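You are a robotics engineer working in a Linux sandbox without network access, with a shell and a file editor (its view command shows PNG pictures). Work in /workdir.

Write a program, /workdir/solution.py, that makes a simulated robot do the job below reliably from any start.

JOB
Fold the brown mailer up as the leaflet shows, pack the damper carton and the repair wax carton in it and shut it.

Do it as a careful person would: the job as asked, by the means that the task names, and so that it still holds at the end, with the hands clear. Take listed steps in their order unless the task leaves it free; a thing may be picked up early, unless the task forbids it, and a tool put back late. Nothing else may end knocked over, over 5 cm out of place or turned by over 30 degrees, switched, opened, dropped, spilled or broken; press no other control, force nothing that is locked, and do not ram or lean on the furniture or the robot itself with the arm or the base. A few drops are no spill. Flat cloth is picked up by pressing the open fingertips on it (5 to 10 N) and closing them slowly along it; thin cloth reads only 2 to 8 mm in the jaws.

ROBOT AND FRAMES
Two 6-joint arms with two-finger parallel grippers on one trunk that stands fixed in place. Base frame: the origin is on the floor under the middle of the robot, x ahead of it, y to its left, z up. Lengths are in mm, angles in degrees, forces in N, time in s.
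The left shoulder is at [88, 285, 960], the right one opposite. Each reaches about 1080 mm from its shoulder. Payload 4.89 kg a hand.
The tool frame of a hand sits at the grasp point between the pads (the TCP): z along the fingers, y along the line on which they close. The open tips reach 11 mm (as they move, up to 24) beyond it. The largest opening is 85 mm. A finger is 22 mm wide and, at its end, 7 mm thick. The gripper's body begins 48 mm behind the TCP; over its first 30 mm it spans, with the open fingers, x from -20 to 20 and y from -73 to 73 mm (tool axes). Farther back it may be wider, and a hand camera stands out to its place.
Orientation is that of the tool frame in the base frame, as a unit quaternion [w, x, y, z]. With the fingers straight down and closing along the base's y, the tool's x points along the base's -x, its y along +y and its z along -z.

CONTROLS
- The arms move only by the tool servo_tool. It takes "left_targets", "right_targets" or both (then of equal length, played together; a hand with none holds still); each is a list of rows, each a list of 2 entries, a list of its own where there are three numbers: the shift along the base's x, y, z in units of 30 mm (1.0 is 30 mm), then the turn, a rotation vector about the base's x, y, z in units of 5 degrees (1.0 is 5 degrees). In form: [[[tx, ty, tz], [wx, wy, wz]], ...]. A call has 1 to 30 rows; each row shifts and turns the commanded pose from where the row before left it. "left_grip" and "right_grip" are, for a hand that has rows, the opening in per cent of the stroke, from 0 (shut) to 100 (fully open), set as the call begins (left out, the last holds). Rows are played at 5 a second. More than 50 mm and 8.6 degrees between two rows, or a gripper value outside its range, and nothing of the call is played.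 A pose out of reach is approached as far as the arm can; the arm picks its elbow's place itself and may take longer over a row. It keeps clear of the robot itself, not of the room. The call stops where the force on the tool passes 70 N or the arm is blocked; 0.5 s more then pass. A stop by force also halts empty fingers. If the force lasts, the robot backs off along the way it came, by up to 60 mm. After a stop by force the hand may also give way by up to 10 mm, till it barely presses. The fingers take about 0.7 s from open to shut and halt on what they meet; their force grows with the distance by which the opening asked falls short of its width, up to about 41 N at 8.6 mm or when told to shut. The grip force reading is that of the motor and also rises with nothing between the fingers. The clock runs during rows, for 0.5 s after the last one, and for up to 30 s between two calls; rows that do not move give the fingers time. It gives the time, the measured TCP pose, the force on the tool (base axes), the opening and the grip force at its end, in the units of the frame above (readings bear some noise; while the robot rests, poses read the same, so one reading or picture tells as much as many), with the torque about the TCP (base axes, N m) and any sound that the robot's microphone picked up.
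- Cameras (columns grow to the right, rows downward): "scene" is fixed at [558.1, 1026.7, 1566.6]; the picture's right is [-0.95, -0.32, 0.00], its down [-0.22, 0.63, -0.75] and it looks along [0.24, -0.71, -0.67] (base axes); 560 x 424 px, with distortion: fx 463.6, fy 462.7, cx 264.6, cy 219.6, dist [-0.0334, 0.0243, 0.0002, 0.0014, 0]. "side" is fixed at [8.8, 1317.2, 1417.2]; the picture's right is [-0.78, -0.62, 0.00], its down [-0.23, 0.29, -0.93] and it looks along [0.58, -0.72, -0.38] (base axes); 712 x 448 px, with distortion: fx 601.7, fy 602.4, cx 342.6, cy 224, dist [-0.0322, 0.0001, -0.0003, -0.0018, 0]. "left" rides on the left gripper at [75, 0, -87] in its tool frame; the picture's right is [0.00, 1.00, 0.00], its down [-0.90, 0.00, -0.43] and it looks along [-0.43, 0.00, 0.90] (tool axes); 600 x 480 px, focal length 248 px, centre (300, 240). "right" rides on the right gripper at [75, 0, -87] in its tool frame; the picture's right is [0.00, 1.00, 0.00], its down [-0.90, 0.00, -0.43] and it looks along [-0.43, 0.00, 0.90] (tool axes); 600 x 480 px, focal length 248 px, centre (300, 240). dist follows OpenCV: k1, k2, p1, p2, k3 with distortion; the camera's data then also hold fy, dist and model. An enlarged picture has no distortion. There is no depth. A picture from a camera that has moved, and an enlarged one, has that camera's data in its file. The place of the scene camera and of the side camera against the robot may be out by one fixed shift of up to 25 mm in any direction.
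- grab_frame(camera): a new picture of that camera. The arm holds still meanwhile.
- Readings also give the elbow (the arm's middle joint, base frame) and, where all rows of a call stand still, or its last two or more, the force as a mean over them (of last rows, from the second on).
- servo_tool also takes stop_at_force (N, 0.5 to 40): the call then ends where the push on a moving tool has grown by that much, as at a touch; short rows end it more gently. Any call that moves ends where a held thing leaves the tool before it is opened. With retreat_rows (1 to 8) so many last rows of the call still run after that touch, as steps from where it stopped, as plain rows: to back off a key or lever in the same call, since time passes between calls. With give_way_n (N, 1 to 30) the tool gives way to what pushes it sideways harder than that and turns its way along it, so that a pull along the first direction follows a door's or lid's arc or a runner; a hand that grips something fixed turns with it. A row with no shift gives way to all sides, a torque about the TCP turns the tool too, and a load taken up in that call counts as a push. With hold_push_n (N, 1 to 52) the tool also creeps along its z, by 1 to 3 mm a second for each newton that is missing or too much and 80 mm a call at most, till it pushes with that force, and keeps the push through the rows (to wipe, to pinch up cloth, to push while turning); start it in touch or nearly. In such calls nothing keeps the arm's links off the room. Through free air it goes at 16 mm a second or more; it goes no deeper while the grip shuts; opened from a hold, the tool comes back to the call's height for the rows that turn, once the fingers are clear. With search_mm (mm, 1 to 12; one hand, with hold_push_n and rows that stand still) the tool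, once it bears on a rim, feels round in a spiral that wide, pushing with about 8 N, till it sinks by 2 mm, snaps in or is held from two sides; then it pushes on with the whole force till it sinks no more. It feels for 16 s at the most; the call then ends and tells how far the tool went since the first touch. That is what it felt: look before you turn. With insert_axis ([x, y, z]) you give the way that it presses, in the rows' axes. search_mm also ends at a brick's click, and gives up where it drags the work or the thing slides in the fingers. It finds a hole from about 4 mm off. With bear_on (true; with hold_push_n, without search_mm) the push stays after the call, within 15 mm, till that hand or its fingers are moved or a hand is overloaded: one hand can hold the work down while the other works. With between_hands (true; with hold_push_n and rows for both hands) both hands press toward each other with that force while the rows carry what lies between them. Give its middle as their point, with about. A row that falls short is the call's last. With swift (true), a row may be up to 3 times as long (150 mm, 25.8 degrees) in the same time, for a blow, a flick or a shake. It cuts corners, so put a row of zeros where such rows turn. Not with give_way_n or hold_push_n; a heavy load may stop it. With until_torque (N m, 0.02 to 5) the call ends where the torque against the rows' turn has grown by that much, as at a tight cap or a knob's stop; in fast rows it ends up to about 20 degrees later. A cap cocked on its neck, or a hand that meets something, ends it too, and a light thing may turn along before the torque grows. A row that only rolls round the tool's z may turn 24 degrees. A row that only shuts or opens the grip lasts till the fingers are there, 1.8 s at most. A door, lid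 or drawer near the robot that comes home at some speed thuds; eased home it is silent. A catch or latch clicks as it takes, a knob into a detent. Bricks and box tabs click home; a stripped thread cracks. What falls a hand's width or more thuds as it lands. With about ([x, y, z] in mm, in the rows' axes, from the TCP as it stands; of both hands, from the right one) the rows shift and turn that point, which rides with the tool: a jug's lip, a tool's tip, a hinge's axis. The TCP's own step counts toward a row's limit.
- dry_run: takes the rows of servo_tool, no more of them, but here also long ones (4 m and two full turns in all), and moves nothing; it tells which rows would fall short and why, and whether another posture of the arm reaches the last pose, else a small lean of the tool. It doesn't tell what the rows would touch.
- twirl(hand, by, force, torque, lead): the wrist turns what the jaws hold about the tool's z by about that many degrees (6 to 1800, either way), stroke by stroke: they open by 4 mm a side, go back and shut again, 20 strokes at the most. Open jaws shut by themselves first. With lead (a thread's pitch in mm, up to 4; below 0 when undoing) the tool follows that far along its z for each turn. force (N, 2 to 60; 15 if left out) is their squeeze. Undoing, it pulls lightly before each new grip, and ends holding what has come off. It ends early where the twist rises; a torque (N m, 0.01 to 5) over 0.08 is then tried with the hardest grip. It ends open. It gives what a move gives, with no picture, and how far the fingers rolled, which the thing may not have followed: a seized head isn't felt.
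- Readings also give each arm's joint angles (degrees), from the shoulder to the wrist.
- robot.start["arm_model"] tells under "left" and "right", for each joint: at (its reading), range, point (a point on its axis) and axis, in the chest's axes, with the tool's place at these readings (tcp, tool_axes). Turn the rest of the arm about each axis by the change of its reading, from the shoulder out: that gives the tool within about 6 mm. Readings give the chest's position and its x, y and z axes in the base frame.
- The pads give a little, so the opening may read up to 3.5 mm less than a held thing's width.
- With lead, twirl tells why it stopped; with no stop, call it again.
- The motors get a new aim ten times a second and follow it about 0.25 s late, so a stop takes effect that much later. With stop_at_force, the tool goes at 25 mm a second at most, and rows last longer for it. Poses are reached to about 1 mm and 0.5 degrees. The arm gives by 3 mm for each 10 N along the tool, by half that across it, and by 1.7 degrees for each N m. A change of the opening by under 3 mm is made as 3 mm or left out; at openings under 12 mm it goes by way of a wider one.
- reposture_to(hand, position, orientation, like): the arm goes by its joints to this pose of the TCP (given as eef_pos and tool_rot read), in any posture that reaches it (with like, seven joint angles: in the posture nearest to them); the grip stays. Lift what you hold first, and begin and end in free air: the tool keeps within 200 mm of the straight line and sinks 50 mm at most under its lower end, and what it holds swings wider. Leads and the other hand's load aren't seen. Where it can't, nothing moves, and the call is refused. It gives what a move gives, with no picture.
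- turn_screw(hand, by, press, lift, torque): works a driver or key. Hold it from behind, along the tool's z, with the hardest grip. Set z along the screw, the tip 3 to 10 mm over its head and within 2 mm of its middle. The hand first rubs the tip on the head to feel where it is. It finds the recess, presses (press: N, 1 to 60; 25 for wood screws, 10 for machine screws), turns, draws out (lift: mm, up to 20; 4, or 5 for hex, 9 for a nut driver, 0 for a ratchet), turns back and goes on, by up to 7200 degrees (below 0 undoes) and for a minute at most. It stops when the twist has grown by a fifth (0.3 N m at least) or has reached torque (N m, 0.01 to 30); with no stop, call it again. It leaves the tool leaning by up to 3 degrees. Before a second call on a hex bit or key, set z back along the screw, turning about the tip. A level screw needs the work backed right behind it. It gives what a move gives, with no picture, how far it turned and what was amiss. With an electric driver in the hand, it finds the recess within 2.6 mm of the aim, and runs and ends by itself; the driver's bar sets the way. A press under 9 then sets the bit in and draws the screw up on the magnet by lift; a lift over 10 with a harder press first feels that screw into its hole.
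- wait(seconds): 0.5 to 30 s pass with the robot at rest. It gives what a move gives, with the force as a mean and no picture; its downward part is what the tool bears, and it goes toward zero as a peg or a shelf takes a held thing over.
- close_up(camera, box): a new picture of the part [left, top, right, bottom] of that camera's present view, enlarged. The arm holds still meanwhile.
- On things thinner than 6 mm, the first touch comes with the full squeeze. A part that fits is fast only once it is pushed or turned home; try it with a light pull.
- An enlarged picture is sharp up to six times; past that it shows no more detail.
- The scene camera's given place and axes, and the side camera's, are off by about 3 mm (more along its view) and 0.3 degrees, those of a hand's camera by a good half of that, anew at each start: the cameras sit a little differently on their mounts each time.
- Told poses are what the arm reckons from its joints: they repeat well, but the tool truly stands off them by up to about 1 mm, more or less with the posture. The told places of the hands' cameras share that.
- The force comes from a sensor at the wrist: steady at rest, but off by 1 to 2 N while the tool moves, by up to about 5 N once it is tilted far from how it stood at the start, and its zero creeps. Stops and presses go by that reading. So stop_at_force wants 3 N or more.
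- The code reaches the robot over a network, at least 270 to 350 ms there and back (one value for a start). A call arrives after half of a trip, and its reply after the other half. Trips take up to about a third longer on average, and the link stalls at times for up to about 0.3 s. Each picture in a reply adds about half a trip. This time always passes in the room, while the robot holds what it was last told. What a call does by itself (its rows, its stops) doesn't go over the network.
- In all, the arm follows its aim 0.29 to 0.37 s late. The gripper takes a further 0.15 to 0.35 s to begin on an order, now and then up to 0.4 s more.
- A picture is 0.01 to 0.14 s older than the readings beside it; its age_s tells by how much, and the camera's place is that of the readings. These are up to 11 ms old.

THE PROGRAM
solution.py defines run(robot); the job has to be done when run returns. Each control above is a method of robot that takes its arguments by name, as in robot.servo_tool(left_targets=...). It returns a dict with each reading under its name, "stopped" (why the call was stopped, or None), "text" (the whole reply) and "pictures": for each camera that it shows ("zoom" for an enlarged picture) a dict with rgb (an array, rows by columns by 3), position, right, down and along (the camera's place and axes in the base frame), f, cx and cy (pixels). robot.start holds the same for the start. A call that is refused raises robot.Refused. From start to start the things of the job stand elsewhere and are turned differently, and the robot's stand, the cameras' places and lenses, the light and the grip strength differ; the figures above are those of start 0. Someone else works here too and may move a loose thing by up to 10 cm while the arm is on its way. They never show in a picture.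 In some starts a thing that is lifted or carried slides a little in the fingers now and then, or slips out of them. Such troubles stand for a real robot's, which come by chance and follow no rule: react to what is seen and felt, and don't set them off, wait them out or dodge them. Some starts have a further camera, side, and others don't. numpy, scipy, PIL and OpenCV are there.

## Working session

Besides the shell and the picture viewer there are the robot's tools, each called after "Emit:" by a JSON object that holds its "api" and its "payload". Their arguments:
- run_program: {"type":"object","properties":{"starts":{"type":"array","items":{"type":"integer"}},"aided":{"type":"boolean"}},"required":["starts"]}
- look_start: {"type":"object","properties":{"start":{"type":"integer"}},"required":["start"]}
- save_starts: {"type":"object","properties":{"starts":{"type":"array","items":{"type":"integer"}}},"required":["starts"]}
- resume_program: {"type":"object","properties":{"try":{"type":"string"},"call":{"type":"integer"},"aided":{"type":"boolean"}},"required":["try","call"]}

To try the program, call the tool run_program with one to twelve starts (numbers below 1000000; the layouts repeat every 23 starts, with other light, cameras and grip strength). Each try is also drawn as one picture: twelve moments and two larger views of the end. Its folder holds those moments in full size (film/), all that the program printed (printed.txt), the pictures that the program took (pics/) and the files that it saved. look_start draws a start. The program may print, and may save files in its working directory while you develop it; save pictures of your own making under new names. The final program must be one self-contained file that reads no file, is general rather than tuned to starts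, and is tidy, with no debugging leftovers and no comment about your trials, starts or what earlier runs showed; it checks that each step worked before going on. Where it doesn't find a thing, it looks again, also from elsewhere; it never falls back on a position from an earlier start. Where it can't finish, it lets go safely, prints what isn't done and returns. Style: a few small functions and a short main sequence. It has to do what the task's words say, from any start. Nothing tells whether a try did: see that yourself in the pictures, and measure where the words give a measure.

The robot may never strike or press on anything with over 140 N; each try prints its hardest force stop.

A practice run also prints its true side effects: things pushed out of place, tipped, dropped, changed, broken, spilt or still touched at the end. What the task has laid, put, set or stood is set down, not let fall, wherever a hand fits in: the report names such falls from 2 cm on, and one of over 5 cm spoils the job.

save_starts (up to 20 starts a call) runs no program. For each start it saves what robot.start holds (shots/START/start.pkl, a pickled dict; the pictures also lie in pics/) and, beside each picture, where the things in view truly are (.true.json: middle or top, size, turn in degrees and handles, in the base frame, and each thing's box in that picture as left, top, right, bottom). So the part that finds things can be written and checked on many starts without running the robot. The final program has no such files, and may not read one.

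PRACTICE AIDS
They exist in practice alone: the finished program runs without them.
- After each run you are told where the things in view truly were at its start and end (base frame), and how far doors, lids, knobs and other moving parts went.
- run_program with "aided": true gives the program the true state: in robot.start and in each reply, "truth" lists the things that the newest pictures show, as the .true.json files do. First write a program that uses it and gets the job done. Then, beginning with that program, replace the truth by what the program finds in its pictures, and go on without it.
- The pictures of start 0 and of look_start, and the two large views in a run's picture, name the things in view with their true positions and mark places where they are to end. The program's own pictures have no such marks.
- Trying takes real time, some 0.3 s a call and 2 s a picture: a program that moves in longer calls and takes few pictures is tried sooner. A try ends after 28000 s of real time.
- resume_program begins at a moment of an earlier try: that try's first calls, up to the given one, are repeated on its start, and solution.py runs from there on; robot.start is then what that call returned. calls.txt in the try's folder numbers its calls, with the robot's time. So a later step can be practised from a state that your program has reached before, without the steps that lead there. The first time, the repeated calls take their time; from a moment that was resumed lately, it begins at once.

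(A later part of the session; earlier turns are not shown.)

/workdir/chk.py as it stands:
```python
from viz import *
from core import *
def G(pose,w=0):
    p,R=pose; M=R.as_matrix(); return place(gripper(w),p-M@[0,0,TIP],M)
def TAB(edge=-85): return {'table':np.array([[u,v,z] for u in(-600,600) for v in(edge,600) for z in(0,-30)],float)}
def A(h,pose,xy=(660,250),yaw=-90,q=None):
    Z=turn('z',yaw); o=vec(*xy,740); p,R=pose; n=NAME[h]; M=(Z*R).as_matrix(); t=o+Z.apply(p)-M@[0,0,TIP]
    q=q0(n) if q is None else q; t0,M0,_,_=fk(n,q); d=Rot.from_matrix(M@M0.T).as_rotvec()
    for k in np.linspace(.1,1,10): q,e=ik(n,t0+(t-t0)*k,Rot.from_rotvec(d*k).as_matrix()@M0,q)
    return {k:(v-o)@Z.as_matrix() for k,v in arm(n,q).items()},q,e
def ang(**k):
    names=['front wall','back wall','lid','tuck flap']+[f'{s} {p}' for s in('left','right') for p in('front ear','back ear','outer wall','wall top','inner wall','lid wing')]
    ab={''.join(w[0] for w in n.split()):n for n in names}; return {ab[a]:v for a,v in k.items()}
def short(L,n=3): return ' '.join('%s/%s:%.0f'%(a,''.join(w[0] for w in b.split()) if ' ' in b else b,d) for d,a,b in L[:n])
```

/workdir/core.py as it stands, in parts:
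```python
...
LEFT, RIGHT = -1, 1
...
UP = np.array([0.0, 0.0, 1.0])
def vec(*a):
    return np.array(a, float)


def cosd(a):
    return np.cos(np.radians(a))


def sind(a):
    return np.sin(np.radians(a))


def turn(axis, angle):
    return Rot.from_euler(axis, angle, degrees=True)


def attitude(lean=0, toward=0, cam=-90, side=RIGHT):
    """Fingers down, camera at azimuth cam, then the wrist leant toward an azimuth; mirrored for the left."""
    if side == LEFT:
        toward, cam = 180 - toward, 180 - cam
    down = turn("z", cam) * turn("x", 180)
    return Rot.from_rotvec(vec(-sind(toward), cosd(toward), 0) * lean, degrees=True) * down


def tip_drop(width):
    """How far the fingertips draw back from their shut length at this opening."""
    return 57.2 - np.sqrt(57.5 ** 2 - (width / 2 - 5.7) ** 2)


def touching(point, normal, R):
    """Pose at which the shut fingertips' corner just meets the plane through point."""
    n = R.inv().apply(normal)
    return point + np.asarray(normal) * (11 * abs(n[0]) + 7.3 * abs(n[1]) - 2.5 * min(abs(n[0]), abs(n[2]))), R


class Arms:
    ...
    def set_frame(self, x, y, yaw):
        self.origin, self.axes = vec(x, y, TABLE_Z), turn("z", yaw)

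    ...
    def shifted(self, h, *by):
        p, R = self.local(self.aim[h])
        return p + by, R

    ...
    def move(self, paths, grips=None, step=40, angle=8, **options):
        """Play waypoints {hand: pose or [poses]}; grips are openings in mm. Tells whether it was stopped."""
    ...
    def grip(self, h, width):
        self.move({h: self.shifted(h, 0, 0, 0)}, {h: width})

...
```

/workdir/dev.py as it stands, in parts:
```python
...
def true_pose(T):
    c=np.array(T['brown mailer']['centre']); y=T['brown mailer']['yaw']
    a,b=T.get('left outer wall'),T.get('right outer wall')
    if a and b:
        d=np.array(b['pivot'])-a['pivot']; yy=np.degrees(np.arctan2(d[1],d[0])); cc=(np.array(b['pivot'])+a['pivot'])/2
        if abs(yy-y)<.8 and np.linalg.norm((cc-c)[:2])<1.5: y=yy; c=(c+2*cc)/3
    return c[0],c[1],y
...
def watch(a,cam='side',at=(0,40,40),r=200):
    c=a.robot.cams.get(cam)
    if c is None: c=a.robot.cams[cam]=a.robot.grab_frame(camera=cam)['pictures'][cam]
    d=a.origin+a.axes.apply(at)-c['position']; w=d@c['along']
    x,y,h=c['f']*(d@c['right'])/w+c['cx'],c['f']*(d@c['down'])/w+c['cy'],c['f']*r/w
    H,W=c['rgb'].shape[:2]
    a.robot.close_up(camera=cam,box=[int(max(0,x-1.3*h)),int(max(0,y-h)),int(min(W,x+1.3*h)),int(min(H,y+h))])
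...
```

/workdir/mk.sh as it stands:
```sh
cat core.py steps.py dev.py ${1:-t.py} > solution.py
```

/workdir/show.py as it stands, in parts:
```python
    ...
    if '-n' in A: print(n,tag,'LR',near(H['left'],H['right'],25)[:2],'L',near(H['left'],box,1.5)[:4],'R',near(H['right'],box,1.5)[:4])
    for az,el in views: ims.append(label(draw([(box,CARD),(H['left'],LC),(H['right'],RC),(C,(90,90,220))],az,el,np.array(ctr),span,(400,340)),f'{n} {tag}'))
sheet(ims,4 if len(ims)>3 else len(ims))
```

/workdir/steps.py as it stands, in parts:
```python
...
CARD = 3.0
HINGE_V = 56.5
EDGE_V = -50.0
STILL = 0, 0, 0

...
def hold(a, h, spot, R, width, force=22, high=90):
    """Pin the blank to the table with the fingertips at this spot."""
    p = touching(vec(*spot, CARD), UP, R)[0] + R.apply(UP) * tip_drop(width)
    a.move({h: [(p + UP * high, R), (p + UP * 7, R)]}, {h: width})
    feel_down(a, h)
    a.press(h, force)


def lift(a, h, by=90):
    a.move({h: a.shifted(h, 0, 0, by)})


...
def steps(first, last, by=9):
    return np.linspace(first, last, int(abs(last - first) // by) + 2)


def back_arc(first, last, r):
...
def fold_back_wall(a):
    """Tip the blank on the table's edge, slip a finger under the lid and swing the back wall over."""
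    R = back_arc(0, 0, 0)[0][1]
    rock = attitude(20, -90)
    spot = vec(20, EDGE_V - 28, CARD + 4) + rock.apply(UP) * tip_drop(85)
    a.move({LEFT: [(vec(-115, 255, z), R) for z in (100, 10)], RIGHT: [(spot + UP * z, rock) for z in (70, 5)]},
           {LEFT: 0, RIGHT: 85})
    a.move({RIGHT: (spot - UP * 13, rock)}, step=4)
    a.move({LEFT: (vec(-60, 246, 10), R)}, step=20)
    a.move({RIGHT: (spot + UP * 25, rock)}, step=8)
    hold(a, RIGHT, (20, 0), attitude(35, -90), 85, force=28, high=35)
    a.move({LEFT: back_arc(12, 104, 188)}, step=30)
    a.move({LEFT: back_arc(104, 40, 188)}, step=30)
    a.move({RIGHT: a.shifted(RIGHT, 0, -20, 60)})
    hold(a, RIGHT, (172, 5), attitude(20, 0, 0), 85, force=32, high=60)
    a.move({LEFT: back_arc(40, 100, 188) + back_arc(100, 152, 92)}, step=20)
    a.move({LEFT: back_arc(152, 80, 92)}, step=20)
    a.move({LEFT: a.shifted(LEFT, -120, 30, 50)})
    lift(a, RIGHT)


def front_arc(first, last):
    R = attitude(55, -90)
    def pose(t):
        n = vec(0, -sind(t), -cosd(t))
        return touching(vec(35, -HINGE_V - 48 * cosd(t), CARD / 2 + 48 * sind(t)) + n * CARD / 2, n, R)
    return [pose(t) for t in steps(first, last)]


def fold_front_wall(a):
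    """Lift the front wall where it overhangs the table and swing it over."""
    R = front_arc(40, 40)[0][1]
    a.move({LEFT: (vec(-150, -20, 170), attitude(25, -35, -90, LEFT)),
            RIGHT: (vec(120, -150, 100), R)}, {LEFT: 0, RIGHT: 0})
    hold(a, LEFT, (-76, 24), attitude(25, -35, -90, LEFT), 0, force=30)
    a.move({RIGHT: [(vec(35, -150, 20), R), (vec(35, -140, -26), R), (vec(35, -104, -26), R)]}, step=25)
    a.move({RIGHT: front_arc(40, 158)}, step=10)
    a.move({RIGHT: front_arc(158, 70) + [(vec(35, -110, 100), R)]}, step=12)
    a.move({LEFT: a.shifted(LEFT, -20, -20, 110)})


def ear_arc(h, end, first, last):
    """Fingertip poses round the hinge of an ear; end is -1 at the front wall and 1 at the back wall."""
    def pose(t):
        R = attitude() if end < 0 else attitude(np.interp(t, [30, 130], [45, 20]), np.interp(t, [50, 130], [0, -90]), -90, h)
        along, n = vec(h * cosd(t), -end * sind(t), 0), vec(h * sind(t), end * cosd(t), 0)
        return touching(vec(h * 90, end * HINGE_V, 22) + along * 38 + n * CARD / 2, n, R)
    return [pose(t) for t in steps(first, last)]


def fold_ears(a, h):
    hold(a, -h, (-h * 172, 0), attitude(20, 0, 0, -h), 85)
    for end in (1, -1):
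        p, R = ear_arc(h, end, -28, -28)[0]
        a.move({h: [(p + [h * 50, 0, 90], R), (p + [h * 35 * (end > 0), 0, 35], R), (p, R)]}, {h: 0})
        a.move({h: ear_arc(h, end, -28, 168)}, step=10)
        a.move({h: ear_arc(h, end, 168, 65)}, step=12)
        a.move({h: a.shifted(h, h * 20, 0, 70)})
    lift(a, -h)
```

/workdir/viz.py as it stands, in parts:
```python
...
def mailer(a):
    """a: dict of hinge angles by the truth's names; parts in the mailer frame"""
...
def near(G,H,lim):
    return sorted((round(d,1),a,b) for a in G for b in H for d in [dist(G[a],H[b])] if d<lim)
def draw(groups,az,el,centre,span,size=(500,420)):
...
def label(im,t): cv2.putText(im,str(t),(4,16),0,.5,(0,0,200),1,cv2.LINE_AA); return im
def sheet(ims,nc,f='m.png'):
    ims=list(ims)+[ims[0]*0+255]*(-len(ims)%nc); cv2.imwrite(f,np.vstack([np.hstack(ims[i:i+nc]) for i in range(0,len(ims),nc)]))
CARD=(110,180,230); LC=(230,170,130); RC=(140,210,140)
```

```bash
cd /workdir
python3 - <<'E'
s=open('steps.py').read()
i,j=s.index("def ear_arc"),len(s)
s=s[:i]+'''def ear_arc(h, end, first, last):
    """Fingertip poses round the hinge of an ear; end is -1 at the front wall and 1 at the back wall."""
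    def pose(t):
        wall = WALL_REST + 11 * cosd(t)
        rise, inward = vec(0, end * cosd(wall), sind(wall)), vec(0, -end * sind(wall), cosd(wall))
        along, n = vec(h * cosd(t), 0, 0) + inward * sind(t), vec(h * sind(t), 0, 0) - inward * cosd(t)
        if end < 0:
            R = attitude(np.interp(t, [20, 110], [20, 10]), np.interp(t, [20, 110], [-70, 0]), -90, h)
        else:
            R = attitude(np.interp(t, [40, 130], [45, 15]), np.interp(t, [50, 130], [0, -30]), -90, h)
        return touching(vec(h * 90, end * HINGE_V, CARD / 2) + rise * 20 + along * 38 + n * CARD / 2, n, R)
    return [pose(t) for t in steps(first, last)]


def fold_ears(a, h):
    hold(a, -h, (-h * 172, 5), attitude(20, 0, 0, -h), 85, force=32)
    for end in (1, -1):
        p, R = ear_arc(h, end, 0, 0)[0]
        p = p + [0, end * 22, 0]
        a.move({h: [(p + [h * 50, 0, 110], R), (p + [h * 40 * (end > 0), 0, 40], R), (p, R)]}, {h: 0})
        a.move({h: ear_arc(h, end, 0, 165)}, step=10)
        a.move({h: ear_arc(h, end, 165, 65)}, step=12)
        a.move({h: a.shifted(h, h * 25, 0, 70)})
    lift(a, -h)
'''
s=s.replace("STILL = 0, 0, 0","WALL_REST = 71.0")
s=s.replace("back_arc(100, 152, 92)","back_arc(100, 141, 108)").replace("back_arc(152, 80, 92)","back_arc(141, 72, 108)")
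s=s.replace("front_arc(40, 158)","front_arc(40, 146)").replace("front_arc(158, 70) + [(vec(35, -110, 100), R)]","front_arc(146, 55) + [(vec(35, -130, 100), R)]")
s=s.replace('''    a.move({LEFT: (vec(-150, -20, 170), attitude(25, -35, -90, LEFT)),
            RIGHT: (vec(120, -150, 100), R)}, {LEFT: 0, RIGHT: 0})
    hold(a, LEFT, (-76, 24), attitude(25, -35, -90, LEFT), 0, force=30)''','''    pin = attitude(20, -30, -90, LEFT)
    a.move({LEFT: [(vec(-220, -10, 150), pin), (vec(-90, 10, 110), pin)], RIGHT: (vec(170, -140, 100), R)}, {LEFT: 0, RIGHT: 0})
    hold(a, LEFT, (-66, 18), pin, 0, force=35)''')
open('steps.py','w').write(s)
E
cat >> chk.py <<'E'
exec(open('/workdir/steps.py').read())
E
cat > /tmp/a.py <<'E'
import sys; sys.path.insert(0,'/workdir')
from chk import *
for h in (RIGHT,):
  for end in(1,-1):
    e='b' if end>0 else 'f'
    p,R=ear_arc(h,end,0,0)[0]; p=p+[0,end*22,0]
    for d in([50,0,110],[40*(end>0),0,40],[0,0,0]): print(' in',short(near(G((p+d,R)),mailer(ang(bw=68,fw=74,rbe=85*(end<0))),15)))
    for t in(0,20,45,70,90,120,145,165):
        P=ear_arc(h,end,t,t)[0]; w=71+11*cosd(t); k=dict(bw=68,fw=74,rbe=85); k[e+'w']=w; k['r'+e+'e']=t
        a,q,er=A(h,P,(685,270)); print(end,t,P[0].round(),short([x for x in near({**G(P),**a},mailer(ang(**k)),10) if not(x[1][:3] in('pad','fol') and 'ear' in x[2])],4),q.round(),er.round())
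E
python3 /tmp/a.py
```

```text
 in 
 in 
 in pad+/rbe:8 cpl+/rlw:9 fol+/rbe:10
1 0 [128.  72.  20.] cpl+/rlw:10 [ 18.  62.  66. 146.  48.  25.] 0.0
1 20 [130.  60.  21.]  [ 19.  61.  69. 147.  48.  25.] 0.0
1 45 [126.  43.  25.]  [ 20.  59.  72. 148.  50.  26.] 0.0
1 70 [113.  31.  29.]  [ 24.  56.  72. 148.  61.  29.] 0.0
1 90 [98. 27. 33.]  [ 27.  56.  69. 145.  69.  31.] 0.0
1 120 [80. 30. 36.]  [ 31.  58.  59. 133.  80.  33.] 0.0
1 145 [65. 39. 33.]  [ 33.  62.  50. 126.  83.  34.] 0.0
1 165 [56. 50. 28.] pad-/bw:8 pad+/bw:8 [ 33.  65.  45. 124.  83.  34.] 0.0
 in 
 in pad+/rfe:12 pad-/rfe:14
 in 
-1 0 [128. -71.  20.] lnk+/rfe:7 [ 38.  48.  85. 152.  96.  37.] 0.0
-1 20 [130. -59.  21.] lnk+/rfe:8 [ 37.  48.  84. 152.  96.  36.] 0.0
-1 45 [127. -44.  24.]  [ 34.  49.  81. 147.  88.  34.] 0.0
-1 70 [114. -31.  29.]  [ 33.  51.  73. 138.  84.  33.] 0.0
-1 90 [ 99. -27.  33.] lnk+/rfe:9 [ 33.  54.  66. 129.  82.  34.] 0.0
-1 120 [ 81. -30.  36.]  [ 34.  56.  59. 121.  82.  34.] 0.0
-1 145 [ 66. -38.  34.]  [ 35.  57.  58. 121.  82.  36.] 0.0
-1 165 [ 56. -49.  29.] pad-/fw:8 pad+/fw:9 [ 36.  57.  58. 121.  82.  37.] 0.0
```

```bash
cd /workdir && cat >> steps.py <<'E'


def tilted(h, pitch, roll):
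    """Fingers closing along u; the wrist leans toward the robot by pitch and outward by roll."""
    return turn("y", h * roll) * turn("x", pitch) * attitude()


def raise_arc(h):
    """Under the front edge of the outer wall and up till it stands."""
    poses = [(vec(h * 146, v, -26), tilted(h, 55, 0)) for v in (-100, -46)]
    for t in steps(10, 90):
        n = vec(h * sind(t), 0, -cosd(t))
        spot = vec(h * (93 + 52 * cosd(t)), np.interp(t, [10, 45], [-46, -36]), CARD / 2 + 52 * sind(t))
        poses.append(touching(spot + n * (CARD / 2 + 5), n, tilted(h, 55, np.interp(t, [20, 80], [0, 25]))))
    return poses + [touching(vec(h * 96, v, 106), vec(h, 0, 0), tilted(h, pitch, 30)) for v, pitch in ((-30, 45), (-5, 12))]


def roll_arc(h, fork):
    """The inner finger rolls the inner wall over; the outer one comes down behind the outer wall."""
    def pose(u, z, roll):
        R = tilted(h, 12, roll)
        return vec(h * u, -5, z) + turn("y", h * roll).apply([h * fork / 2, 0, 0]) + R.apply(UP) * tip_drop(fork), R
    inner_pad = [(84, 105, 30), (72, 96, 30), (65, 84, 30), (96 - fork * cosd(30), 72, 30), (95.5 - fork * cosd(20), 55, 20),
                 (95.5 - fork * cosd(8), 38, 8), (95.5 - fork, 24, 0)]
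    return [pose(*p) for p in inner_pad]


def pinch_front_wall(a, h):
    R = attitude(25, 0, 0, h)
    spot = vec(h * 22, -HINGE_V, 28)
    a.move({h: [(spot + [h * 50, -25, 110], R), (spot + [0, -10, 50], R), (spot + [0, -10, 0], R)]}, {h: 50})
    a.move({h: [(spot + [0, -5, 0], R)] * 3}, {h: 20})
    a.move({h: [(spot, R)] * 4}, {h: 0})


def fold_side(a, h, pull):
    pinch_front_wall(a, -h)
    if pull:
        a.move({-h: a.shifted(-h, 0, -pull, 0)}, step=8)
        a.origin = a.origin + a.axes.apply([0, -pull, 0])
    path = raise_arc(h)
    a.move({h: [(vec(h * 190, -110, 110), path[0][1]), path[0]]}, {h: 0})
    a.move({h: path[1:]}, step=12)
    for p in roll_arc(h, 36):
        a.move({h: p}, {h: 36}, step=8)
    a.grip(-h, 40)
    a.move({-h: a.shifted(-h, -h * 50, -10, 110)})
    for w in (24, 15, 11, 0):
        a.move({h: [(vec(h * np.interp(w, [10, 36], [89.8, 77.5]), -5, 22), tilted(h, 12, 0))] * 3}, {h: w}, step=4)
    a.grip(h, 40)
    lift(a, h, 110)
E
cat > /tmp/a.py <<'E'
import sys; sys.path.insert(0,'/workdir')
from chk import *
from scipy.optimize import brentq
ims=[]
for h in (RIGHT,):
    s='r' if h>0 else 'l'
    HP=(vec(-h*22,-56.5,28),attitude(25,0,0,-h)); gh=G(HP,3); ah,qh,eh=A(-h,HP,(660,270)); print(qh.round(),eh)
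    base=dict(bw=68,fw=90,rbe=88,lbe=88,rfe=88,lfe=88)
    print('holder',short(near({**G(HP,50),**ah},mailer(ang(**base)),12),5))
    for P,w in [(p,0) for p in raise_arc(h)[::2]]+[(raise_arc(h)[-1],0)]+[(p,36) for p in roll_arc(h,36)]:
        g=G(P,w); a,q,er=A(h,P,(660,270))
        def M(x): return mailer(ang(**base,**{s+'ow':min(x,90),s+'wt':max(0,x-90)/2,s+'iw':max(0,x-90)/2}))
        for x in np.arange(270,-1,-3):
            m=M(x); c=near(g,{k:v for k,v in m.items() if ('inner' in k or 'top' in k or (x<=90 and 'outer' in k)) and k[0]==s},.3)
            if c and (x<265): break
        m=M(x+3); print(P[0].round(),w,'x',x,short(c,2),'|',short(near({**g,**a},{k:v for k,v in {**m,**TAB(-28)}.items() if 'inner' not in k},8),3),'|',short(near({**g,**a},{**gh,**ah},40),1),q.round(),er.round())
        ims.append(label(draw([(m,CARD),({**gh,**ah},LC),({**g,**a},RC)],-75,15,vec(40,0,90),480,(320,270)),x))
sheet(ims[1::2],4)
E
python3 /tmp/a.py
```

```text
[ -13.   28.  116.  138.   66. -104.] 0.00865021613353697
holder 
[ 146. -100.  -26.] 0 x 0  |  |  [ 50.  62.  96. 200. 129.  34.] 0.0
[147. -46.  -4.] 0 x 18 pad+/row:0 fol+/row:0 | pad+/row:1 fol+/row:2 pad-/row:3 |  [ 46.  61.  91. 197. 126.  31.] 0.0
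[147. -41.  11.] 0 x 36 fol+/row:0 pad+/row:0 | fol+/row:0 pad+/row:1 pad+/rwt:5 |  [ 45.  59.  92. 198. 124.  32.] 0.0
[141. -36.  27.] 0 x 51 fol+/row:0 fol+/rwt:0 | fol+/row:1 fol+/rwt:1 pad+/rwt:5 |  [ 44.  58.  94. 201. 120.  36.] 0.0
[130. -36.  41.] 0 x 66 fol+/riw:0 fol+/rwt:0 | fol+/rwt:4 fol+/row:4 |  [ 44.  57.  94. 204. 116.  40.] 0.0
[116. -36.  50.] 0 x 78 fol+/row:0 fol+/rwt:0 | fol+/row:1 fol+/rwt:3 pad+/row:4 |  [ 43.  57.  94. 207. 113.  44.] 0.0
[105. -30. 106.] 0 x 90 fol+/riw:0 |  |  [ 40.  48.  96. 195. 100.  47.] 0.0
[103.  -5. 106.] 0 x 87 fol+/riw:0 pad+/riw:0 |  |  [ 29.  44.  84. 154.  71.  37.] 0.0
[99. -5. 95.] 36 x 114 pad+/riw:0 |  |  [ 30.  45.  83. 155.  71.  37.] 0.0
[87. -5. 86.] 36 x 135 pad+/riw:0 |  |  [ 30.  47.  82. 155.  72.  38.] 0.0
[80. -5. 74.] 36 x 156 pad+/riw:0 | pad-/row:0 pad-/rwt:1 |  [ 31.  48.  81. 156.  72.  39.] 0.0
[80. -5. 62.] 36 x 180 pad+/riw:0 | pad-/row:0 pad-/rfe:2 pad-/rwt:8 |  [ 31.  49.  81. 157.  72.  39.] 0.0
[78. -5. 48.] 36 x 210 pad+/riw:0 | pad-/row:0 pad-/rfe:2 |  [ 34.  51.  75. 148.  81.  38.] 0.0
[78. -5. 34.] 36 x 231 pad+/riw:0 | pad-/row:1 pad-/rfe:2 pad-/rwt:7 |  [ 37.  54.  67. 135.  91.  38.] 0.0
[78. -5. 23.] 36 x 240 pad+/riw:0 | pad-/row:1 pad-/rfe:2 pad-/rwt:3 | cpl+/blk:39 [ 39.  58.  60. 127.  98.  39.] 0.0
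```

View /workdir/m.png

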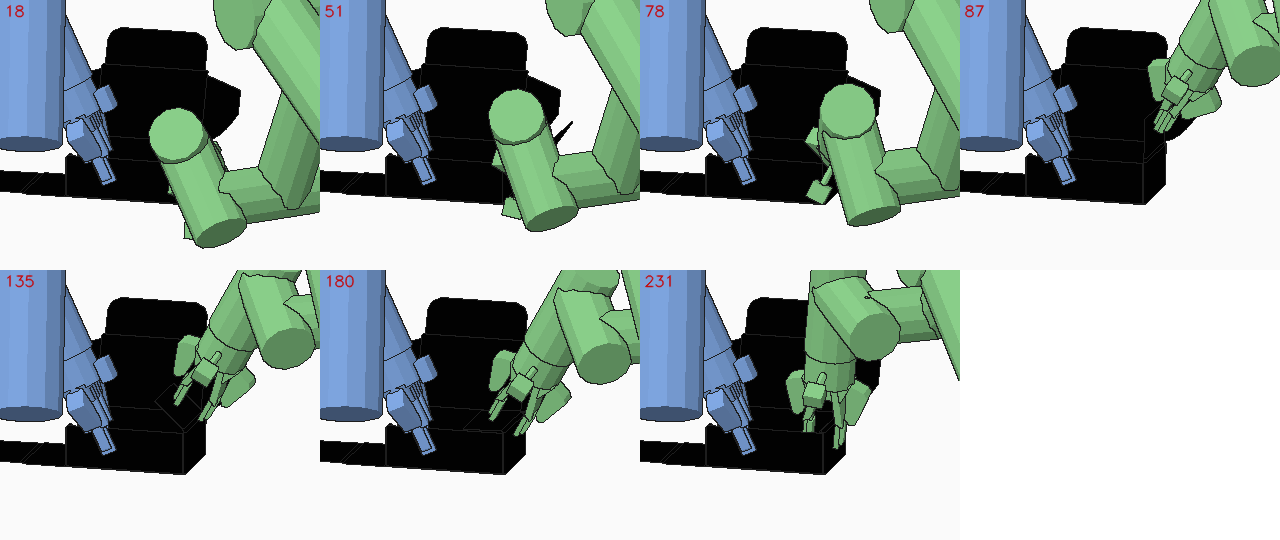

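```bash
cd /workdir && sed -i 's/^CARD=(110/BROWN=(110/' viz.py && sed -i 's/(box,CARD)/(box,BROWN)/' show.py && sed -i 's/(65, 84, 30)/(68, 84, 30)/' steps.py && cat > t.py <<'E'
def main(a,r):
    a.set_frame(*true_pose(r.T))
    fold_back_wall(a)
    watch(a,'side',(0,0,0),150); a.set_frame(*true_pose(r.T))
    fold_front_wall(a)
    fold_ears(a,RIGHT)
    fold_ears(a,LEFT)
    watch(a,'side',(0,0,0),150); a.set_frame(*true_pose(r.T))
    fold_side(a,RIGHT,18)
    watch(a,'scene',(0,0,30),120)
E
./mk.sh; cat > tr.sh <<'E'
d=$(ls -d runs/* | tail -1); [ -n "$3" ] && d=$(ls -d runs/$3*); echo $d
sed -n "${1:-1},${2:-999}p" $d/trace.txt | sed 's/stopped in row [0-9]* (\([a-z]*\) hand): the held thing left the tool.*/LEFT-TOOL/' | awk '{o=""; for(i=1;i<=NF;i++){k=substr($i,1,2); if(k=="L("||k=="R("){split($i,p,"F"); gsub(/[0-9]\)/,")",p[1]); q=$i; sub(/\).*/,"",q); n=split(substr(q,3),c,","); d=0; for(j=1;j<=3;j++){d+=(c[j]-P[k,j])^2; P[k,j]=c[j]}; if(d<6 && $2!="feel_down" && $2!="hold" && $i~/,[23][0-9]$/) continue}; o=o" "$i}; print substr(o,2)}'
E
```

```text
(no output)
```

Emit:
{"api": "resume_program", "payload": {"try": "runs/017_start9", "call": 6, "aided": true}}

```text
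start 9: the program ran to its end; ended at 212 s after 75 calls; force stops 0; side effects: none; picture: runs/019_start9/film.png
truly, at the start (base frame, mm): brown mailer middle [709.0, 235.0, 741.0], turned -90.0 degrees; damper carton middle [816.0, -109.0, 761.0], turned 84.0 degrees; brown mailer inside top [713.0, 235.0, 743.0], turned -90.0 degrees; repair wax carton middle [737.0, -101.0, 760.0], turned 84.0 degrees; brown mailer left front ear middle [622.0, 350.0, 741.0], turned to -0.0 degrees (shut 90.0, open 0.0); brown mailer front wall middle [621.0, 235.0, 741.0], turned to 0.0 degrees (shut 90.0, open 0.0); brown mailer left outer wall middle [708.0, 360.0, 741.0], turned to -0.0 degrees (shut 90.0, open 0.0); brown mailer left wall top middle [708.0, 395.0, 741.0], turned to 0.0 degrees (shut 90.0, open 0.0); brown mailer left inner wall middle [708.0, 429.0, 741.0], turned to 0.0 degrees (shut 90.0, open 0.0); brown mailer right front ear middle [622.0, 120.0, 741.0], turned to -0.0 degrees (shut 90.0, open 0.0); brown mailer left back ear middle [795.0, 350.0, 741.0], turned to 0.0 degrees (shut 90.0, open 0.0); brown mailer back wall middle [797.0, 235.0, 741.0], turned to -0.0 degrees (shut 90.0, open 0.0); brown mailer right outer wall middle [709.0, 110.0, 741.0], turned to -0.0 degrees (shut 90.0, open 0.0); brown mailer right wall top middle [709.0, 75.0, 741.0], turned to 0.0 degrees (shut 90.0, open 0.0); brown mailer right back ear middle [796.0, 120.0, 741.0], turned to 0.0 degrees (shut 90.0, open 0.0); brown mailer right inner wall middle [709.0, 41.0, 741.0], turned to 0.0 degrees (shut 90.0, open 0.0)
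truly, at the end (base frame, mm): brown mailer middle [572.0, 213.0, 741.0], turned -80.0 degrees; damper carton middle [816.0, -109.0, 761.0], turned 84.0 degrees; brown mailer inside top [576.0, 214.0, 743.0], turned -80.0 degrees; repair wax carton middle [737.0, -101.0, 760.0], turned 84.0 degrees; brown mailer right inner wall middle [594.0, 92.0, 825.0], turned to 53.5 degrees (shut 90.0, open 0.0); brown mailer right wall top middle [596.0, 81.0, 794.0], turned to 9.1 degrees (shut 90.0, open 0.0); brown mailer right front ear middle [547.0, 116.0, 778.0], turned to 88.0 degrees (shut 90.0, open 0.0); brown mailer right outer wall middle [592.0, 102.0, 766.0], turned to 51.7 degrees (shut 90.0, open 0.0); brown mailer right back ear middle [645.0, 133.0, 781.0], turned to 84.8 degrees (shut 90.0, open 0.0); brown mailer left front ear middle [486.0, 314.0, 770.0], turned to -1.0 degrees (shut 90.0, open 0.0); brown mailer front wall middle [507.0, 201.0, 771.0], turned to 71.7 degrees (shut 90.0, open 0.0); brown mailer right lid wing middle [724.0, 134.0, 830.0], turned to 0.0 degrees (shut 90.0, open 0.0); brown mailer left outer wall middle [549.0, 336.0, 742.0], turned to 0.3 degrees (shut 90.0, open 0.0); brown mailer back wall middle [648.0, 227.0, 765.0], turned to 48.6 degrees (shut 90.0, open 0.0); brown mailer lid middle [705.0, 238.0, 829.0], turned to -1.0 degrees (shut 90.0, open 0.0); brown mailer left wall top middle [543.0, 370.0, 742.0], turned to -0.4 degrees (shut 90.0, open 0.0)
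truly, parts that move: brown mailer left front ear turns from 90 (shut) to 0 (open) degrees: -0 at the start, -4.5 to -0 on the way, -1 at the end; brown mailer front wall turns from 90 (shut) to 0 (open) degrees: 0 at the start, -3.1 to 137.4 on the way, 71.7 at the end; brown mailer left outer wall turns from 90 (shut) to 0 (open) degrees: -0 at the start, -0 to 0.7 on the way, 0.3 at the end; brown mailer left wall top turns from 90 (shut) to 0 (open) degrees: 0 at the start, -0.4 to 0 on the way, -0.4 at the end; brown mailer left inner wall turns from 90 (shut) to 0 (open) degrees: 0 at the start, 0 to 0.5 on the way, 0.4 at the end; brown mailer right front ear turns from 90 (shut) to 0 (open) degrees: -0 at the start, -4.5 to 167.1 on the way, 88 at the end; brown mailer left back ear turns from 90 (shut) to 0 (open) degrees: 0 at the start, -4.3 to 0 on the way, -1.4 at the end; brown mailer back wall turns from 90 (shut) to 0 (open) degrees: -0 at the start, -0.6 to 136.2 on the way, 48.6 at the end
```

```bash
cd /workdir && ./tr.sh 13
```

```text
runs/019_start9
13 hold R(167,5,-8)w86F3,-6,31 M=2,-1,2y-2t0
14 fold_back_wa L(-57,-21,78)F0,2,2 lbe=-1 bw=136 l=10 rbe=-1
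15 fold_back_wa L(-58,103,100) bw=76 l=2
16 fold_back_wa L(-177,132,150) bw=66 l=1
17 lift R(168,5,67)w85
18 watch
19 watch
20 fold_front_w L(-89,10,111) R(169,-140,100) M=0,0,2y-0t0
21 hold L(-65,17,14)
22 feel_down L(-65,18,6) M=0,0,1y-0t0
23 hold L(-65,17,4)F1,-7,34
24 fold_front_w R(34,-104,-25)
25 fold_front_w R(34,-21,37)F1,-9,6 rfe=-4 fw=137 lfe=-4
26 fold_front_w R(35,-130,101) rfe=-1 fw=72 lfe=-1
27 fold_front_w L(-86,-3,100) M=-1,0,1y-0t0
28 hold L(-167,5,0)w85
29 feel_down L(-168,6,-6)w85 M=-1,0,2y-0t0
30 hold L(-168,6,-7)w86F3,-3,33
31 fold_ears R(128,94,20)F1,-1,1
32 fold_ears R(55,50,28) bw=55 rbe=162
33 fold_ears R(115,33,29)F0,-1,2 bw=54 rbe=85
34 fold_ears R(141,33,98)
35 fold_ears R(127,-93,21)
36 fold_ears R(56,-49,29) rfe=167 fw=61 M=-1,0,1y-0t0
37 fold_ears R(117,-33,28) rfe=88 M=-1,0,2y-0t0
38 fold_ears R(142,-33,98)
39 lift L(-167,5,71)w85 M=-1,0,2y1t0
40 hold R(167,6,0)w85
41 feel_down R(167,5,-5)w85F0,0,2
42 hold R(167,5,-6)w86F4,-8,32
43 fold_ears L(-141,99,26)F-29,10,11 R(171,6,-7)w86F12,-6,32 lbe=-4 bw=41 M=4,-2,1y1t0
44 fold_ears L(-56,49,28) R(168,6,-21)w88F4,-4,30 lbe=-2 rwt=1 bw=25 l=-1 rbe=84 M=52,-35,1y11t0
45 fold_ears L(-116,32,28) bw=39
46 fold_ears L(-141,32,98)
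47 fold_ears L(-128,-94,19) M=52,-34,1y11t0
48 fold_ears L(-56,-49,29)
49 fold_ears L(-116,-33,28)
50 fold_ears L(-141,-33,98)
51 lift R(167,5,54)w85 M=52,-34,2y11t0
52 watch
53 pinch_front_ L(-22,-66,28)w50 M=0,0,2y-0t0
54 pinch_front_ L(-22,-62,28)w19 rwt=0 fw=66 bw=40 M=0,11,1y-0t0
55 pinch_front_ L(-21,-57,29)w3F-1,1,3 lbe=-1 fw=90 bw=42 M=0,0,2y-0t0
56 fold_side L(-21,-75,28)w3F-1,1,2 fw=91 bw=43 M=0,-18,2y-0t1
57 fold_side L(-22,-56,28)w3F-2,0,3 R(145,-100,-27) bw=44 M=0,0,2y-0t1
58 fold_side R(104,-5,106) rfe=89 low=1 rwt=4 row=86 riw=3 rbe=87
59 fold_side R(99,-5,95)w36F2,-1,2 rfe=90 rwt=12 row=90 riw=10 rbe=92 M=-1,0,2y-0t1
60 fold_side L(-22,-57,28)w3F-3,0,1 R(87,-4,87)w36F2,-2,4 rwt=25 riw=16 rbe=93 M=-1,0,1y-0t1
61 fold_side R(83,-4,77)w36F1,-1,6 rwt=18 riw=43 rbe=92
62 fold_side R(81,-4,69)w37F5,-2,17 rwt=5 riw=72 rbe=90
63 fold_side L(-22,-57,28)w3F-1,2,2 R(78,-2,68)w40F4,-3,38 rwt=3 row=89 riw=81 fw=90 rbe=89
64 fold_side L(-22,-58,28)w3F-3,1,0 R(80,-2,47)w42F11,1,21 rwt=1 row=90 riw=80 fw=92 bw=45 rbe=91 M=-1,-1,1y-0t1
65 fold_side L(-23,-58,28)w3F-7,0,0 R(79,-1,47)w41F19,-4,46 rfe=114 rwt=2 row=91 riw=84 fw=91 rbe=92 M=-2,-1,1y1t1
66 fold_side L(-21,-57,27)w40 R(78,-2,46)w41F16,-6,46 rfe=116 bw=46 rbe=93 M=-2,-1,1y1t2
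67 fold_side L(-71,-67,138)w40 R(78,-2,46)w41F14,-5,44 rfe=121 rwt=3 rbe=94
68 fold_side R(79,-2,45)w40F1,-3,45 rfe=96 rwt=1 row=90 riw=88 fw=88 bw=47 rbe=93 M=-3,-1,1y1t2
69 fold_side R(81,-2,45)w40F-4,-3,45 rfe=89 row=88 riw=90 fw=72 rbe=90
70 fold_side R(83,-2,45)w39F-6,-2,42 rfe=88 rwt=2 row=86 riw=91 bw=48 rbe=88 M=-2,-1,1y1t2
71 fold_side R(84,-2,45)w39F-6,-1,41 low=0 riw=93 bw=49 rbe=86
72 fold_side R(84,0,50)w43F0,-1,4 rfe=89 rwt=13 row=88 riw=71 rbe=89 M=-7,-1,1y-0t0
73 lift R(89,-5,132)w39 rfe=88 rwt=9 row=52 riw=54 rbe=85 M=-11,-1,1y-1t0
74 watch
75 watch
```

```bash
cd /workdir
python3 - <<'E'
s=open('steps.py').read()
s=s.replace('''        a.move({h: [(p + [h * 50, 0, 110], R), (p + [h * 40 * (end > 0), 0, 40], R), (p, R)]}, {h: 0})''',
'''        way = [(vec(h * 215, -20, 110), R), (p + [h * 85, 0, 70], R), (p + [h * 30, 0, 20], R)] if end > 0 else [(p + UP * 75, R)]
        a.move({h: way + [(p, R)]}, {h: 0})''')
s=s.replace('''        a.move({h: a.shifted(h, h * 25, 0, 70)})
    lift(a, -h)''','''        a.move({h: a.shifted(h, h * 25, -10, 70)})
    lift(a, -h)''')
open('steps.py','w').write(s)
E
cat > t.py <<'E'
def main(a,r):
    a.set_frame(*true_pose(r.T))
    fold_ears(a,LEFT)
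    a.set_frame(*true_pose(r.T))
    hold(a, RIGHT, (172, 5), attitude(20, 0, 0), 85, force=32, high=60)
    P=back_arc(40,93,108); R=P[-1][1]
    a.move({LEFT:[(vec(-230,20,130),R),(vec(-200,170,120),R),(vec(-100,170,80),R)]})
    a.move({LEFT:[(p,R) for p,_ in P[1:]]},step=15)
    a.move({LEFT:[(p,R) for p,_ in P[:0:-1]]},step=10)
    a.move({LEFT:[(vec(-200,170,120),R),(vec(-230,20,130),R)]})
    lift(a,RIGHT); a.set_frame(*true_pose(r.T))
    h=RIGHT
    pinch_front_wall(a, -h)
    a.move({-h: a.shifted(-h, 0, -18, 0)}, step=8)
    a.origin = a.origin + a.axes.apply([0, -18, 0])
    path = raise_arc(h)
    a.move({h: [(vec(h * 190, -110, 110), path[0][1]), path[0]]}, {h: 0})
    a.move({h: path[1:]}, step=12)
    for p in roll_arc(h, 36):
        if a.move({h: p}, {h: 36}, step=8,stop_at_force=15): break
    watch(a,'side',(60,0,50),70); r.grab_frame(camera='left'); r.grab_frame(camera='right')
E
./mk.sh
```

```text
(no output)
```

Emit:
{"api": "resume_program", "payload": {"try": "runs/019_start9", "call": 45, "aided": true}}

```text
start 9: the program ran to its end; ended at 216 s after 37 calls; force stops 0; side effects: sm mailer front is still touched; sm mailer right side is still touched; sm mailer right inner is still touched; picture: runs/020_start9/film.png
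truly, at the start (base frame, mm): brown mailer middle [709.0, 235.0, 741.0], turned -90.0 degrees; damper carton middle [816.0, -109.0, 761.0], turned 84.0 degrees; brown mailer inside top [713.0, 235.0, 743.0], turned -90.0 degrees; repair wax carton middle [737.0, -101.0, 760.0], turned 84.0 degrees; brown mailer left front ear middle [622.0, 350.0, 741.0], turned to -0.0 degrees (shut 90.0, open 0.0); brown mailer front wall middle [621.0, 235.0, 741.0], turned to 0.0 degrees (shut 90.0, open 0.0); brown mailer left outer wall middle [708.0, 360.0, 741.0], turned to -0.0 degrees (shut 90.0, open 0.0); brown mailer left wall top middle [708.0, 395.0, 741.0], turned to 0.0 degrees (shut 90.0, open 0.0); brown mailer left inner wall middle [708.0, 429.0, 741.0], turned to 0.0 degrees (shut 90.0, open 0.0); brown mailer right front ear middle [622.0, 120.0, 741.0], turned to -0.0 degrees (shut 90.0, open 0.0); brown mailer left back ear middle [795.0, 350.0, 741.0], turned to 0.0 degrees (shut 90.0, open 0.0); brown mailer back wall middle [797.0, 235.0, 741.0], turned to -0.0 degrees (shut 90.0, open 0.0); brown mailer right outer wall middle [709.0, 110.0, 741.0], turned to -0.0 degrees (shut 90.0, open 0.0); brown mailer right wall top middle [709.0, 75.0, 741.0], turned to 0.0 degrees (shut 90.0, open 0.0); brown mailer right back ear middle [796.0, 120.0, 741.0], turned to 0.0 degrees (shut 90.0, open 0.0); brown mailer right inner wall middle [709.0, 41.0, 741.0], turned to 0.0 degrees (shut 90.0, open 0.0)
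truly, at the end (base frame, mm): brown mailer middle [614.0, 244.0, 742.0], turned -91.0 degrees; damper carton middle [816.0, -109.0, 761.0], turned 84.0 degrees; brown mailer inside top [618.0, 244.0, 743.0], turned -91.0 degrees; repair wax carton middle [737.0, -101.0, 760.0], turned 84.0 degrees; brown mailer right wall top middle [612.0, 152.0, 808.0], turned to 25.5 degrees (shut 90.0, open 0.0); brown mailer right inner wall middle [612.0, 179.0, 794.0], turned to 97.4 degrees (shut 90.0, open 0.0); brown mailer front wall middle [557.0, 246.0, 773.0], turned to 90.0 degrees (shut 90.0, open 0.0); brown mailer right outer wall middle [612.0, 151.0, 773.0], turned to 89.2 degrees (shut 90.0, open 0.0); brown mailer right front ear middle [580.0, 155.0, 772.0], turned to 89.5 degrees (shut 90.0, open 0.0); brown mailer left front ear middle [584.0, 336.0, 772.0], turned to 87.4 degrees (shut 90.0, open 0.0); brown mailer right back ear middle [662.0, 153.0, 780.0], turned to 90.0 degrees (shut 90.0, open 0.0); brown mailer left outer wall middle [617.0, 369.0, 742.0], turned to 0.8 degrees (shut 90.0, open 0.0); brown mailer back wall middle [687.0, 243.0, 769.0], turned to 58.7 degrees (shut 90.0, open 0.0); brown mailer left back ear middle [667.0, 339.0, 780.0], turned to 76.2 degrees (shut 90.0, open 0.0); brown mailer right lid wing middle [730.0, 136.0, 842.0], turned to 0.0 degrees (shut 90.0, open 0.0); brown mailer left wall top middle [617.0, 404.0, 742.0], turned to -0.0 degrees (shut 90.0, open 0.0)
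truly, parts that move: brown mailer left front ear turns from 90 (shut) to 0 (open) degrees: -0 at the start, -4.5 to 167 on the way, 87.4 at the end; brown mailer front wall turns from 90 (shut) to 0 (open) degrees: 0 at the start, -3.1 to 137.4 on the way, 90 at the end; brown mailer left outer wall turns from 90 (shut) to 0 (open) degrees: -0 at the start, -0 to 0.8 on the way, 0.8 at the end; brown mailer left wall top turns from 90 (shut) to 0 (open) degrees: 0 at the start, -0.4 to 0.1 on the way, -0 at the end; brown mailer left inner wall turns from 90 (shut) to 0 (open) degrees: 0 at the start, 0 to 0.5 on the way, 0.3 at the end; brown mailer right front ear turns from 90 (shut) to 0 (open) degrees: -0 at the start, -4.5 to 167.1 on the way, 89.5 at the end; brown mailer left back ear turns from 90 (shut) to 0 (open) degrees: 0 at the start, -6.4 to 143 on the way, 76.2 at the end; brown mailer back wall turns from 90 (shut) to 0 (open) degrees: -0 at the start, -0.6 to 136.2 on the way, 58.7 at the end
```

```bash
cd /workdir && ./tr.sh; sed -n '44,46p' runs/019_start9/calls.txt; wc -l runs/019_start9/calls.txt
```

```text
runs/020_start9
1 hold R(168,5,2)w85 dam:370,187,21 y174 t0 rep:361,108,20 y174 t0 rfe=88 lbe=-1 lfe=-1 rbe=85 M=0,0,2y1t0
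2 feel_down R(168,5,-5)w85F0,0,2
3 hold R(168,5,-6)w86F4,-8,32
4 fold_ears L(-140,98,26)F-29,7,10 R(171,6,-7)w86F12,-5,30 lbe=-6 rwt=-1 riw=1 bw=52 M=4,-1,2y-0t0
5 fold_ears L(-55,50,28)F-2,0,1 R(169,7,-10)w88F7,-3,30 low=1 lbe=143 rwt=0 riw=0 bw=59 M=16,5,1y-2t0
6 fold_ears L(-115,33,28) lbe=76 M=16,5,2y-2t0
7 fold_ears L(-140,22,98)
8 fold_ears L(-127,-94,19) fw=61 M=16,5,2y-1t0
9 fold_ears L(-55,-49,28)F-1,1,1 lfe=167 fw=54
10 fold_ears L(-115,-33,27) lfe=88 fw=56
11 fold_ears L(-141,-43,97)
12 lift R(168,5,43)w85 !LEFT-TOOL
13 lift R(166,6,75)w85
14 hold R(168,5,0)w85 M=0,0,2y1t0
15 feel_down R(167,5,-5)w85F1,0,2
16 hold R(168,6,-7)w86F4,-7,32 M=0,0,2y-0t0
17 main L(-99,170,80) tf=1
18 main L(-57,63,109) bw=92 l=2 M=0,1,2y-0t0
19 main L(-56,137,74) low=0 bw=66 l=1
20 main L(-229,20,129)
21 lift R(167,5,69)w85
22 pinch_front_ L(-21,-67,27)w50 bw=62 M=5,14,1y-2t0
23 pinch_front_ L(-21,-61,28)w20F0,1,3 bw=61 fw=61 M=5,15,1y-2t0
24 pinch_front_ L(-21,-57,28)w3F0,0,3 lfe=87 rbe=84 bw=60 fw=90 M=1,-1,1y-0t0
25 main L(-22,-75,28)w3F0,2,3 bw=59 M=2,-19,2y-0t0
26 main R(146,-100,-26) bw=58 M=2,-1,2y-0t0
27 main L(-22,-57,28)w3F-1,0,3 R(104,-5,105) rfe=89 low=1 rwt=4 row=87 rbe=88 riw=3 bw=57
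28 main L(-22,-57,28)w3F-1,0,3 R(100,-4,95)w36F3,0,1 rfe=90 rwt=12 row=90 rbe=91 riw=10 M=1,-1,2y1t0
29 main L(-22,-57,28)w3F-2,0,3 R(88,-5,87)w36F2,0,3 rwt=29 rbe=92 riw=13 M=1,-1,1y1t0
30 main L(-22,-57,28)w3F-2,0,3 R(83,-5,75)w36F1,-1,4 rwt=48 rbe=95
31 main L(-22,-57,28)w3F-2,0,3 R(80,-5,65)w36F1,-2,6 rwt=51 rbe=96 riw=30
32 main L(-22,-57,28)w3F-2,0,2 R(78,-4,51)w37F3,-1,7 rfe=92 rwt=27 rbe=92 riw=88 bw=58
33 main L(-22,-58,29)w3F-3,0,-1 R(77,-4,48)w38F2,-2,4 rfe=89 rwt=25 row=89 rbe=89 riw=97 M=1,-1,2y1t0
34 watch riw=98
35 watch
36 main rfe=90 rbe=90
37 main bw=59
44 119.2 s servo_tool
45 120.7 s servo_tool
46 125.6 s servo_tool
81 runs/019_start9/calls.txt
```

```bash
cd /workdir && cat > t.py <<'E'
def main(a,r):
    a.set_frame(*true_pose(r.T))
    a.move({LEFT: back_arc(40, 100, 188) + back_arc(100, 136, 108)}, step=20)
    def P(t,r=54):
        n = vec(0, sind(t), -cosd(t))
        return touching(vec(-30, HINGE_V + r * cosd(t), CARD / 2 + r * sind(t)) + n * CARD / 2, n, attitude(25, 30, -60, LEFT))
    a.move({LEFT:[P(136,80),P(137)]},step=10)
    for t in (150,158,166,174):
        a.move({LEFT: P(t)}, step=4)
        a.move({LEFT: P(125)}, step=4)
    a.move({LEFT: back_arc(125, 60, 70)}, step=12)
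    a.move({LEFT: a.shifted(LEFT, -140, 30, 50)})
    lift(a, RIGHT)
    a.set_frame(*true_pose(r.T))
    watch(a,'side',(0,0,0),150)
    R = front_arc(40, 40)[0][1]; pin = attitude(20, -30, -90, LEFT)
    a.move({LEFT: [(vec(-220, -10, 150), pin), (vec(-90, 0, 110), pin)], RIGHT: (vec(170, -140, 100), R)}, {LEFT: 0, RIGHT: 0})
    hold(a, LEFT, (-66, 18), pin, 0, force=35)
    a.move({RIGHT: [(vec(35, -150, 20), R), (vec(35, -140, -26), R), (vec(35, -104, -26), R)]}, step=25)
    a.move({RIGHT: front_arc(40, 140)}, step=10)
    def Q(t,r=53):
        n = vec(0, -sind(t), -cosd(t))
        return touching(vec(35, -HINGE_V - r * cosd(t), CARD / 2 + r * sind(t)) + n * CARD / 2, n, attitude(35,-80))
    a.move({RIGHT:Q(140)},step=10)
    for t in (155,163,171,179):
        a.move({RIGHT: Q(t)}, step=4)
    a.move({RIGHT:Q(130)},step=10)
    a.move({RIGHT: front_arc(130, 40)}, step=12)
    a.move({LEFT: a.shifted(LEFT, -20, -20, 110),RIGHT:a.shifted(RIGHT,0,-40,80)})
E
./mk.sh
```

```text
(no output)
```

Emit:
{"api": "resume_program", "payload": {"try": "runs/017_start9", "call": 19, "aided": true}}

```text
start 9: the program ran to its end; ended at 122 s after 30 calls; force stops 0; side effects: none; picture: runs/021_start9/film.png
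truly, at the start (base frame, mm): brown mailer middle [709.0, 235.0, 741.0], turned -90.0 degrees; damper carton middle [816.0, -109.0, 761.0], turned 84.0 degrees; brown mailer inside top [713.0, 235.0, 743.0], turned -90.0 degrees; repair wax carton middle [737.0, -101.0, 760.0], turned 84.0 degrees; brown mailer left front ear middle [622.0, 350.0, 741.0], turned to -0.0 degrees (shut 90.0, open 0.0); brown mailer front wall middle [621.0, 235.0, 741.0], turned to 0.0 degrees (shut 90.0, open 0.0); brown mailer left outer wall middle [708.0, 360.0, 741.0], turned to -0.0 degrees (shut 90.0, open 0.0); brown mailer left wall top middle [708.0, 395.0, 741.0], turned to 0.0 degrees (shut 90.0, open 0.0); brown mailer left inner wall middle [708.0, 429.0, 741.0], turned to 0.0 degrees (shut 90.0, open 0.0); brown mailer right front ear middle [622.0, 120.0, 741.0], turned to -0.0 degrees (shut 90.0, open 0.0); brown mailer left back ear middle [795.0, 350.0, 741.0], turned to 0.0 degrees (shut 90.0, open 0.0); brown mailer back wall middle [797.0, 235.0, 741.0], turned to -0.0 degrees (shut 90.0, open 0.0); brown mailer right outer wall middle [709.0, 110.0, 741.0], turned to -0.0 degrees (shut 90.0, open 0.0); brown mailer right wall top middle [709.0, 75.0, 741.0], turned to 0.0 degrees (shut 90.0, open 0.0); brown mailer right back ear middle [796.0, 120.0, 741.0], turned to 0.0 degrees (shut 90.0, open 0.0); brown mailer right inner wall middle [709.0, 41.0, 741.0], turned to 0.0 degrees (shut 90.0, open 0.0)
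truly, at the end (base frame, mm): brown mailer middle [613.0, 263.0, 741.0], turned -86.0 degrees; damper carton middle [816.0, -109.0, 761.0], turned 84.0 degrees; brown mailer inside top [617.0, 263.0, 743.0], turned -86.0 degrees; repair wax carton middle [737.0, -101.0, 760.0], turned 84.0 degrees; brown mailer left lid wing middle [671.0, 373.0, 859.0], turned to 0.0 degrees (shut 90.0, open 0.0); brown mailer left front ear middle [534.0, 367.0, 772.0], turned to -37.1 degrees (shut 90.0, open 0.0); brown mailer lid middle [679.0, 268.0, 859.0], turned to 0.7 degrees (shut 90.0, open 0.0); brown mailer left back ear middle [668.0, 382.0, 771.0], turned to -11.8 degrees (shut 90.0, open 0.0); brown mailer left outer wall middle [604.0, 387.0, 742.0], turned to 0.0 degrees (shut 90.0, open 0.0); brown mailer front wall middle [558.0, 258.0, 773.0], turned to 90.9 degrees (shut 90.0, open 0.0); brown mailer left wall top middle [601.0, 422.0, 742.0], turned to 0.0 degrees (shut 90.0, open 0.0); brown mailer tuck flap middle [684.0, 268.0, 942.0], turned to 1.2 degrees (shut 90.0, open 0.0); brown mailer back wall middle [672.0, 267.0, 773.0], turned to 85.2 degrees (shut 90.0, open 0.0); brown mailer right front ear middle [551.0, 148.0, 772.0], turned to -37.1 degrees (shut 90.0, open 0.0); brown mailer left inner wall middle [598.0, 456.0, 742.0], turned to 0.0 degrees (shut 90.0, open 0.0); brown mailer right lid wing middle [687.0, 163.0, 859.0], turned to 0.0 degrees (shut 90.0, open 0.0)
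truly, parts that move: brown mailer left front ear turns from 90 (shut) to 0 (open) degrees: -0 at the start, -76 to -0 on the way, -37.1 at the end; brown mailer front wall turns from 90 (shut) to 0 (open) degrees: 0 at the start, -1.4 to 160.7 on the way, 90.9 at the end; brown mailer left outer wall turns from 90 (shut) to 0 (open) degrees: -0 at the start, -0 to 0.2 on the way, 0 at the end; brown mailer left wall top turns from 90 (shut) to 0 (open) degrees: 0 at the start, 0 to 0 on the way, 0 at the end; brown mailer left inner wall turns from 90 (shut) to 0 (open) degrees: 0 at the start, 0 to 0 on the way, 0 at the end; brown mailer right front ear turns from 90 (shut) to 0 (open) degrees: -0 at the start, -76 to 0.3 on the way, -37.1 at the end; brown mailer left back ear turns from 90 (shut) to 0 (open) degrees: 0 at the start, -23.1 to 0 on the way, -11.8 at the end; brown mailer back wall turns from 90 (shut) to 0 (open) degrees: -0 at the start, -0 to 148.1 on the way, 85.2 at the end
```

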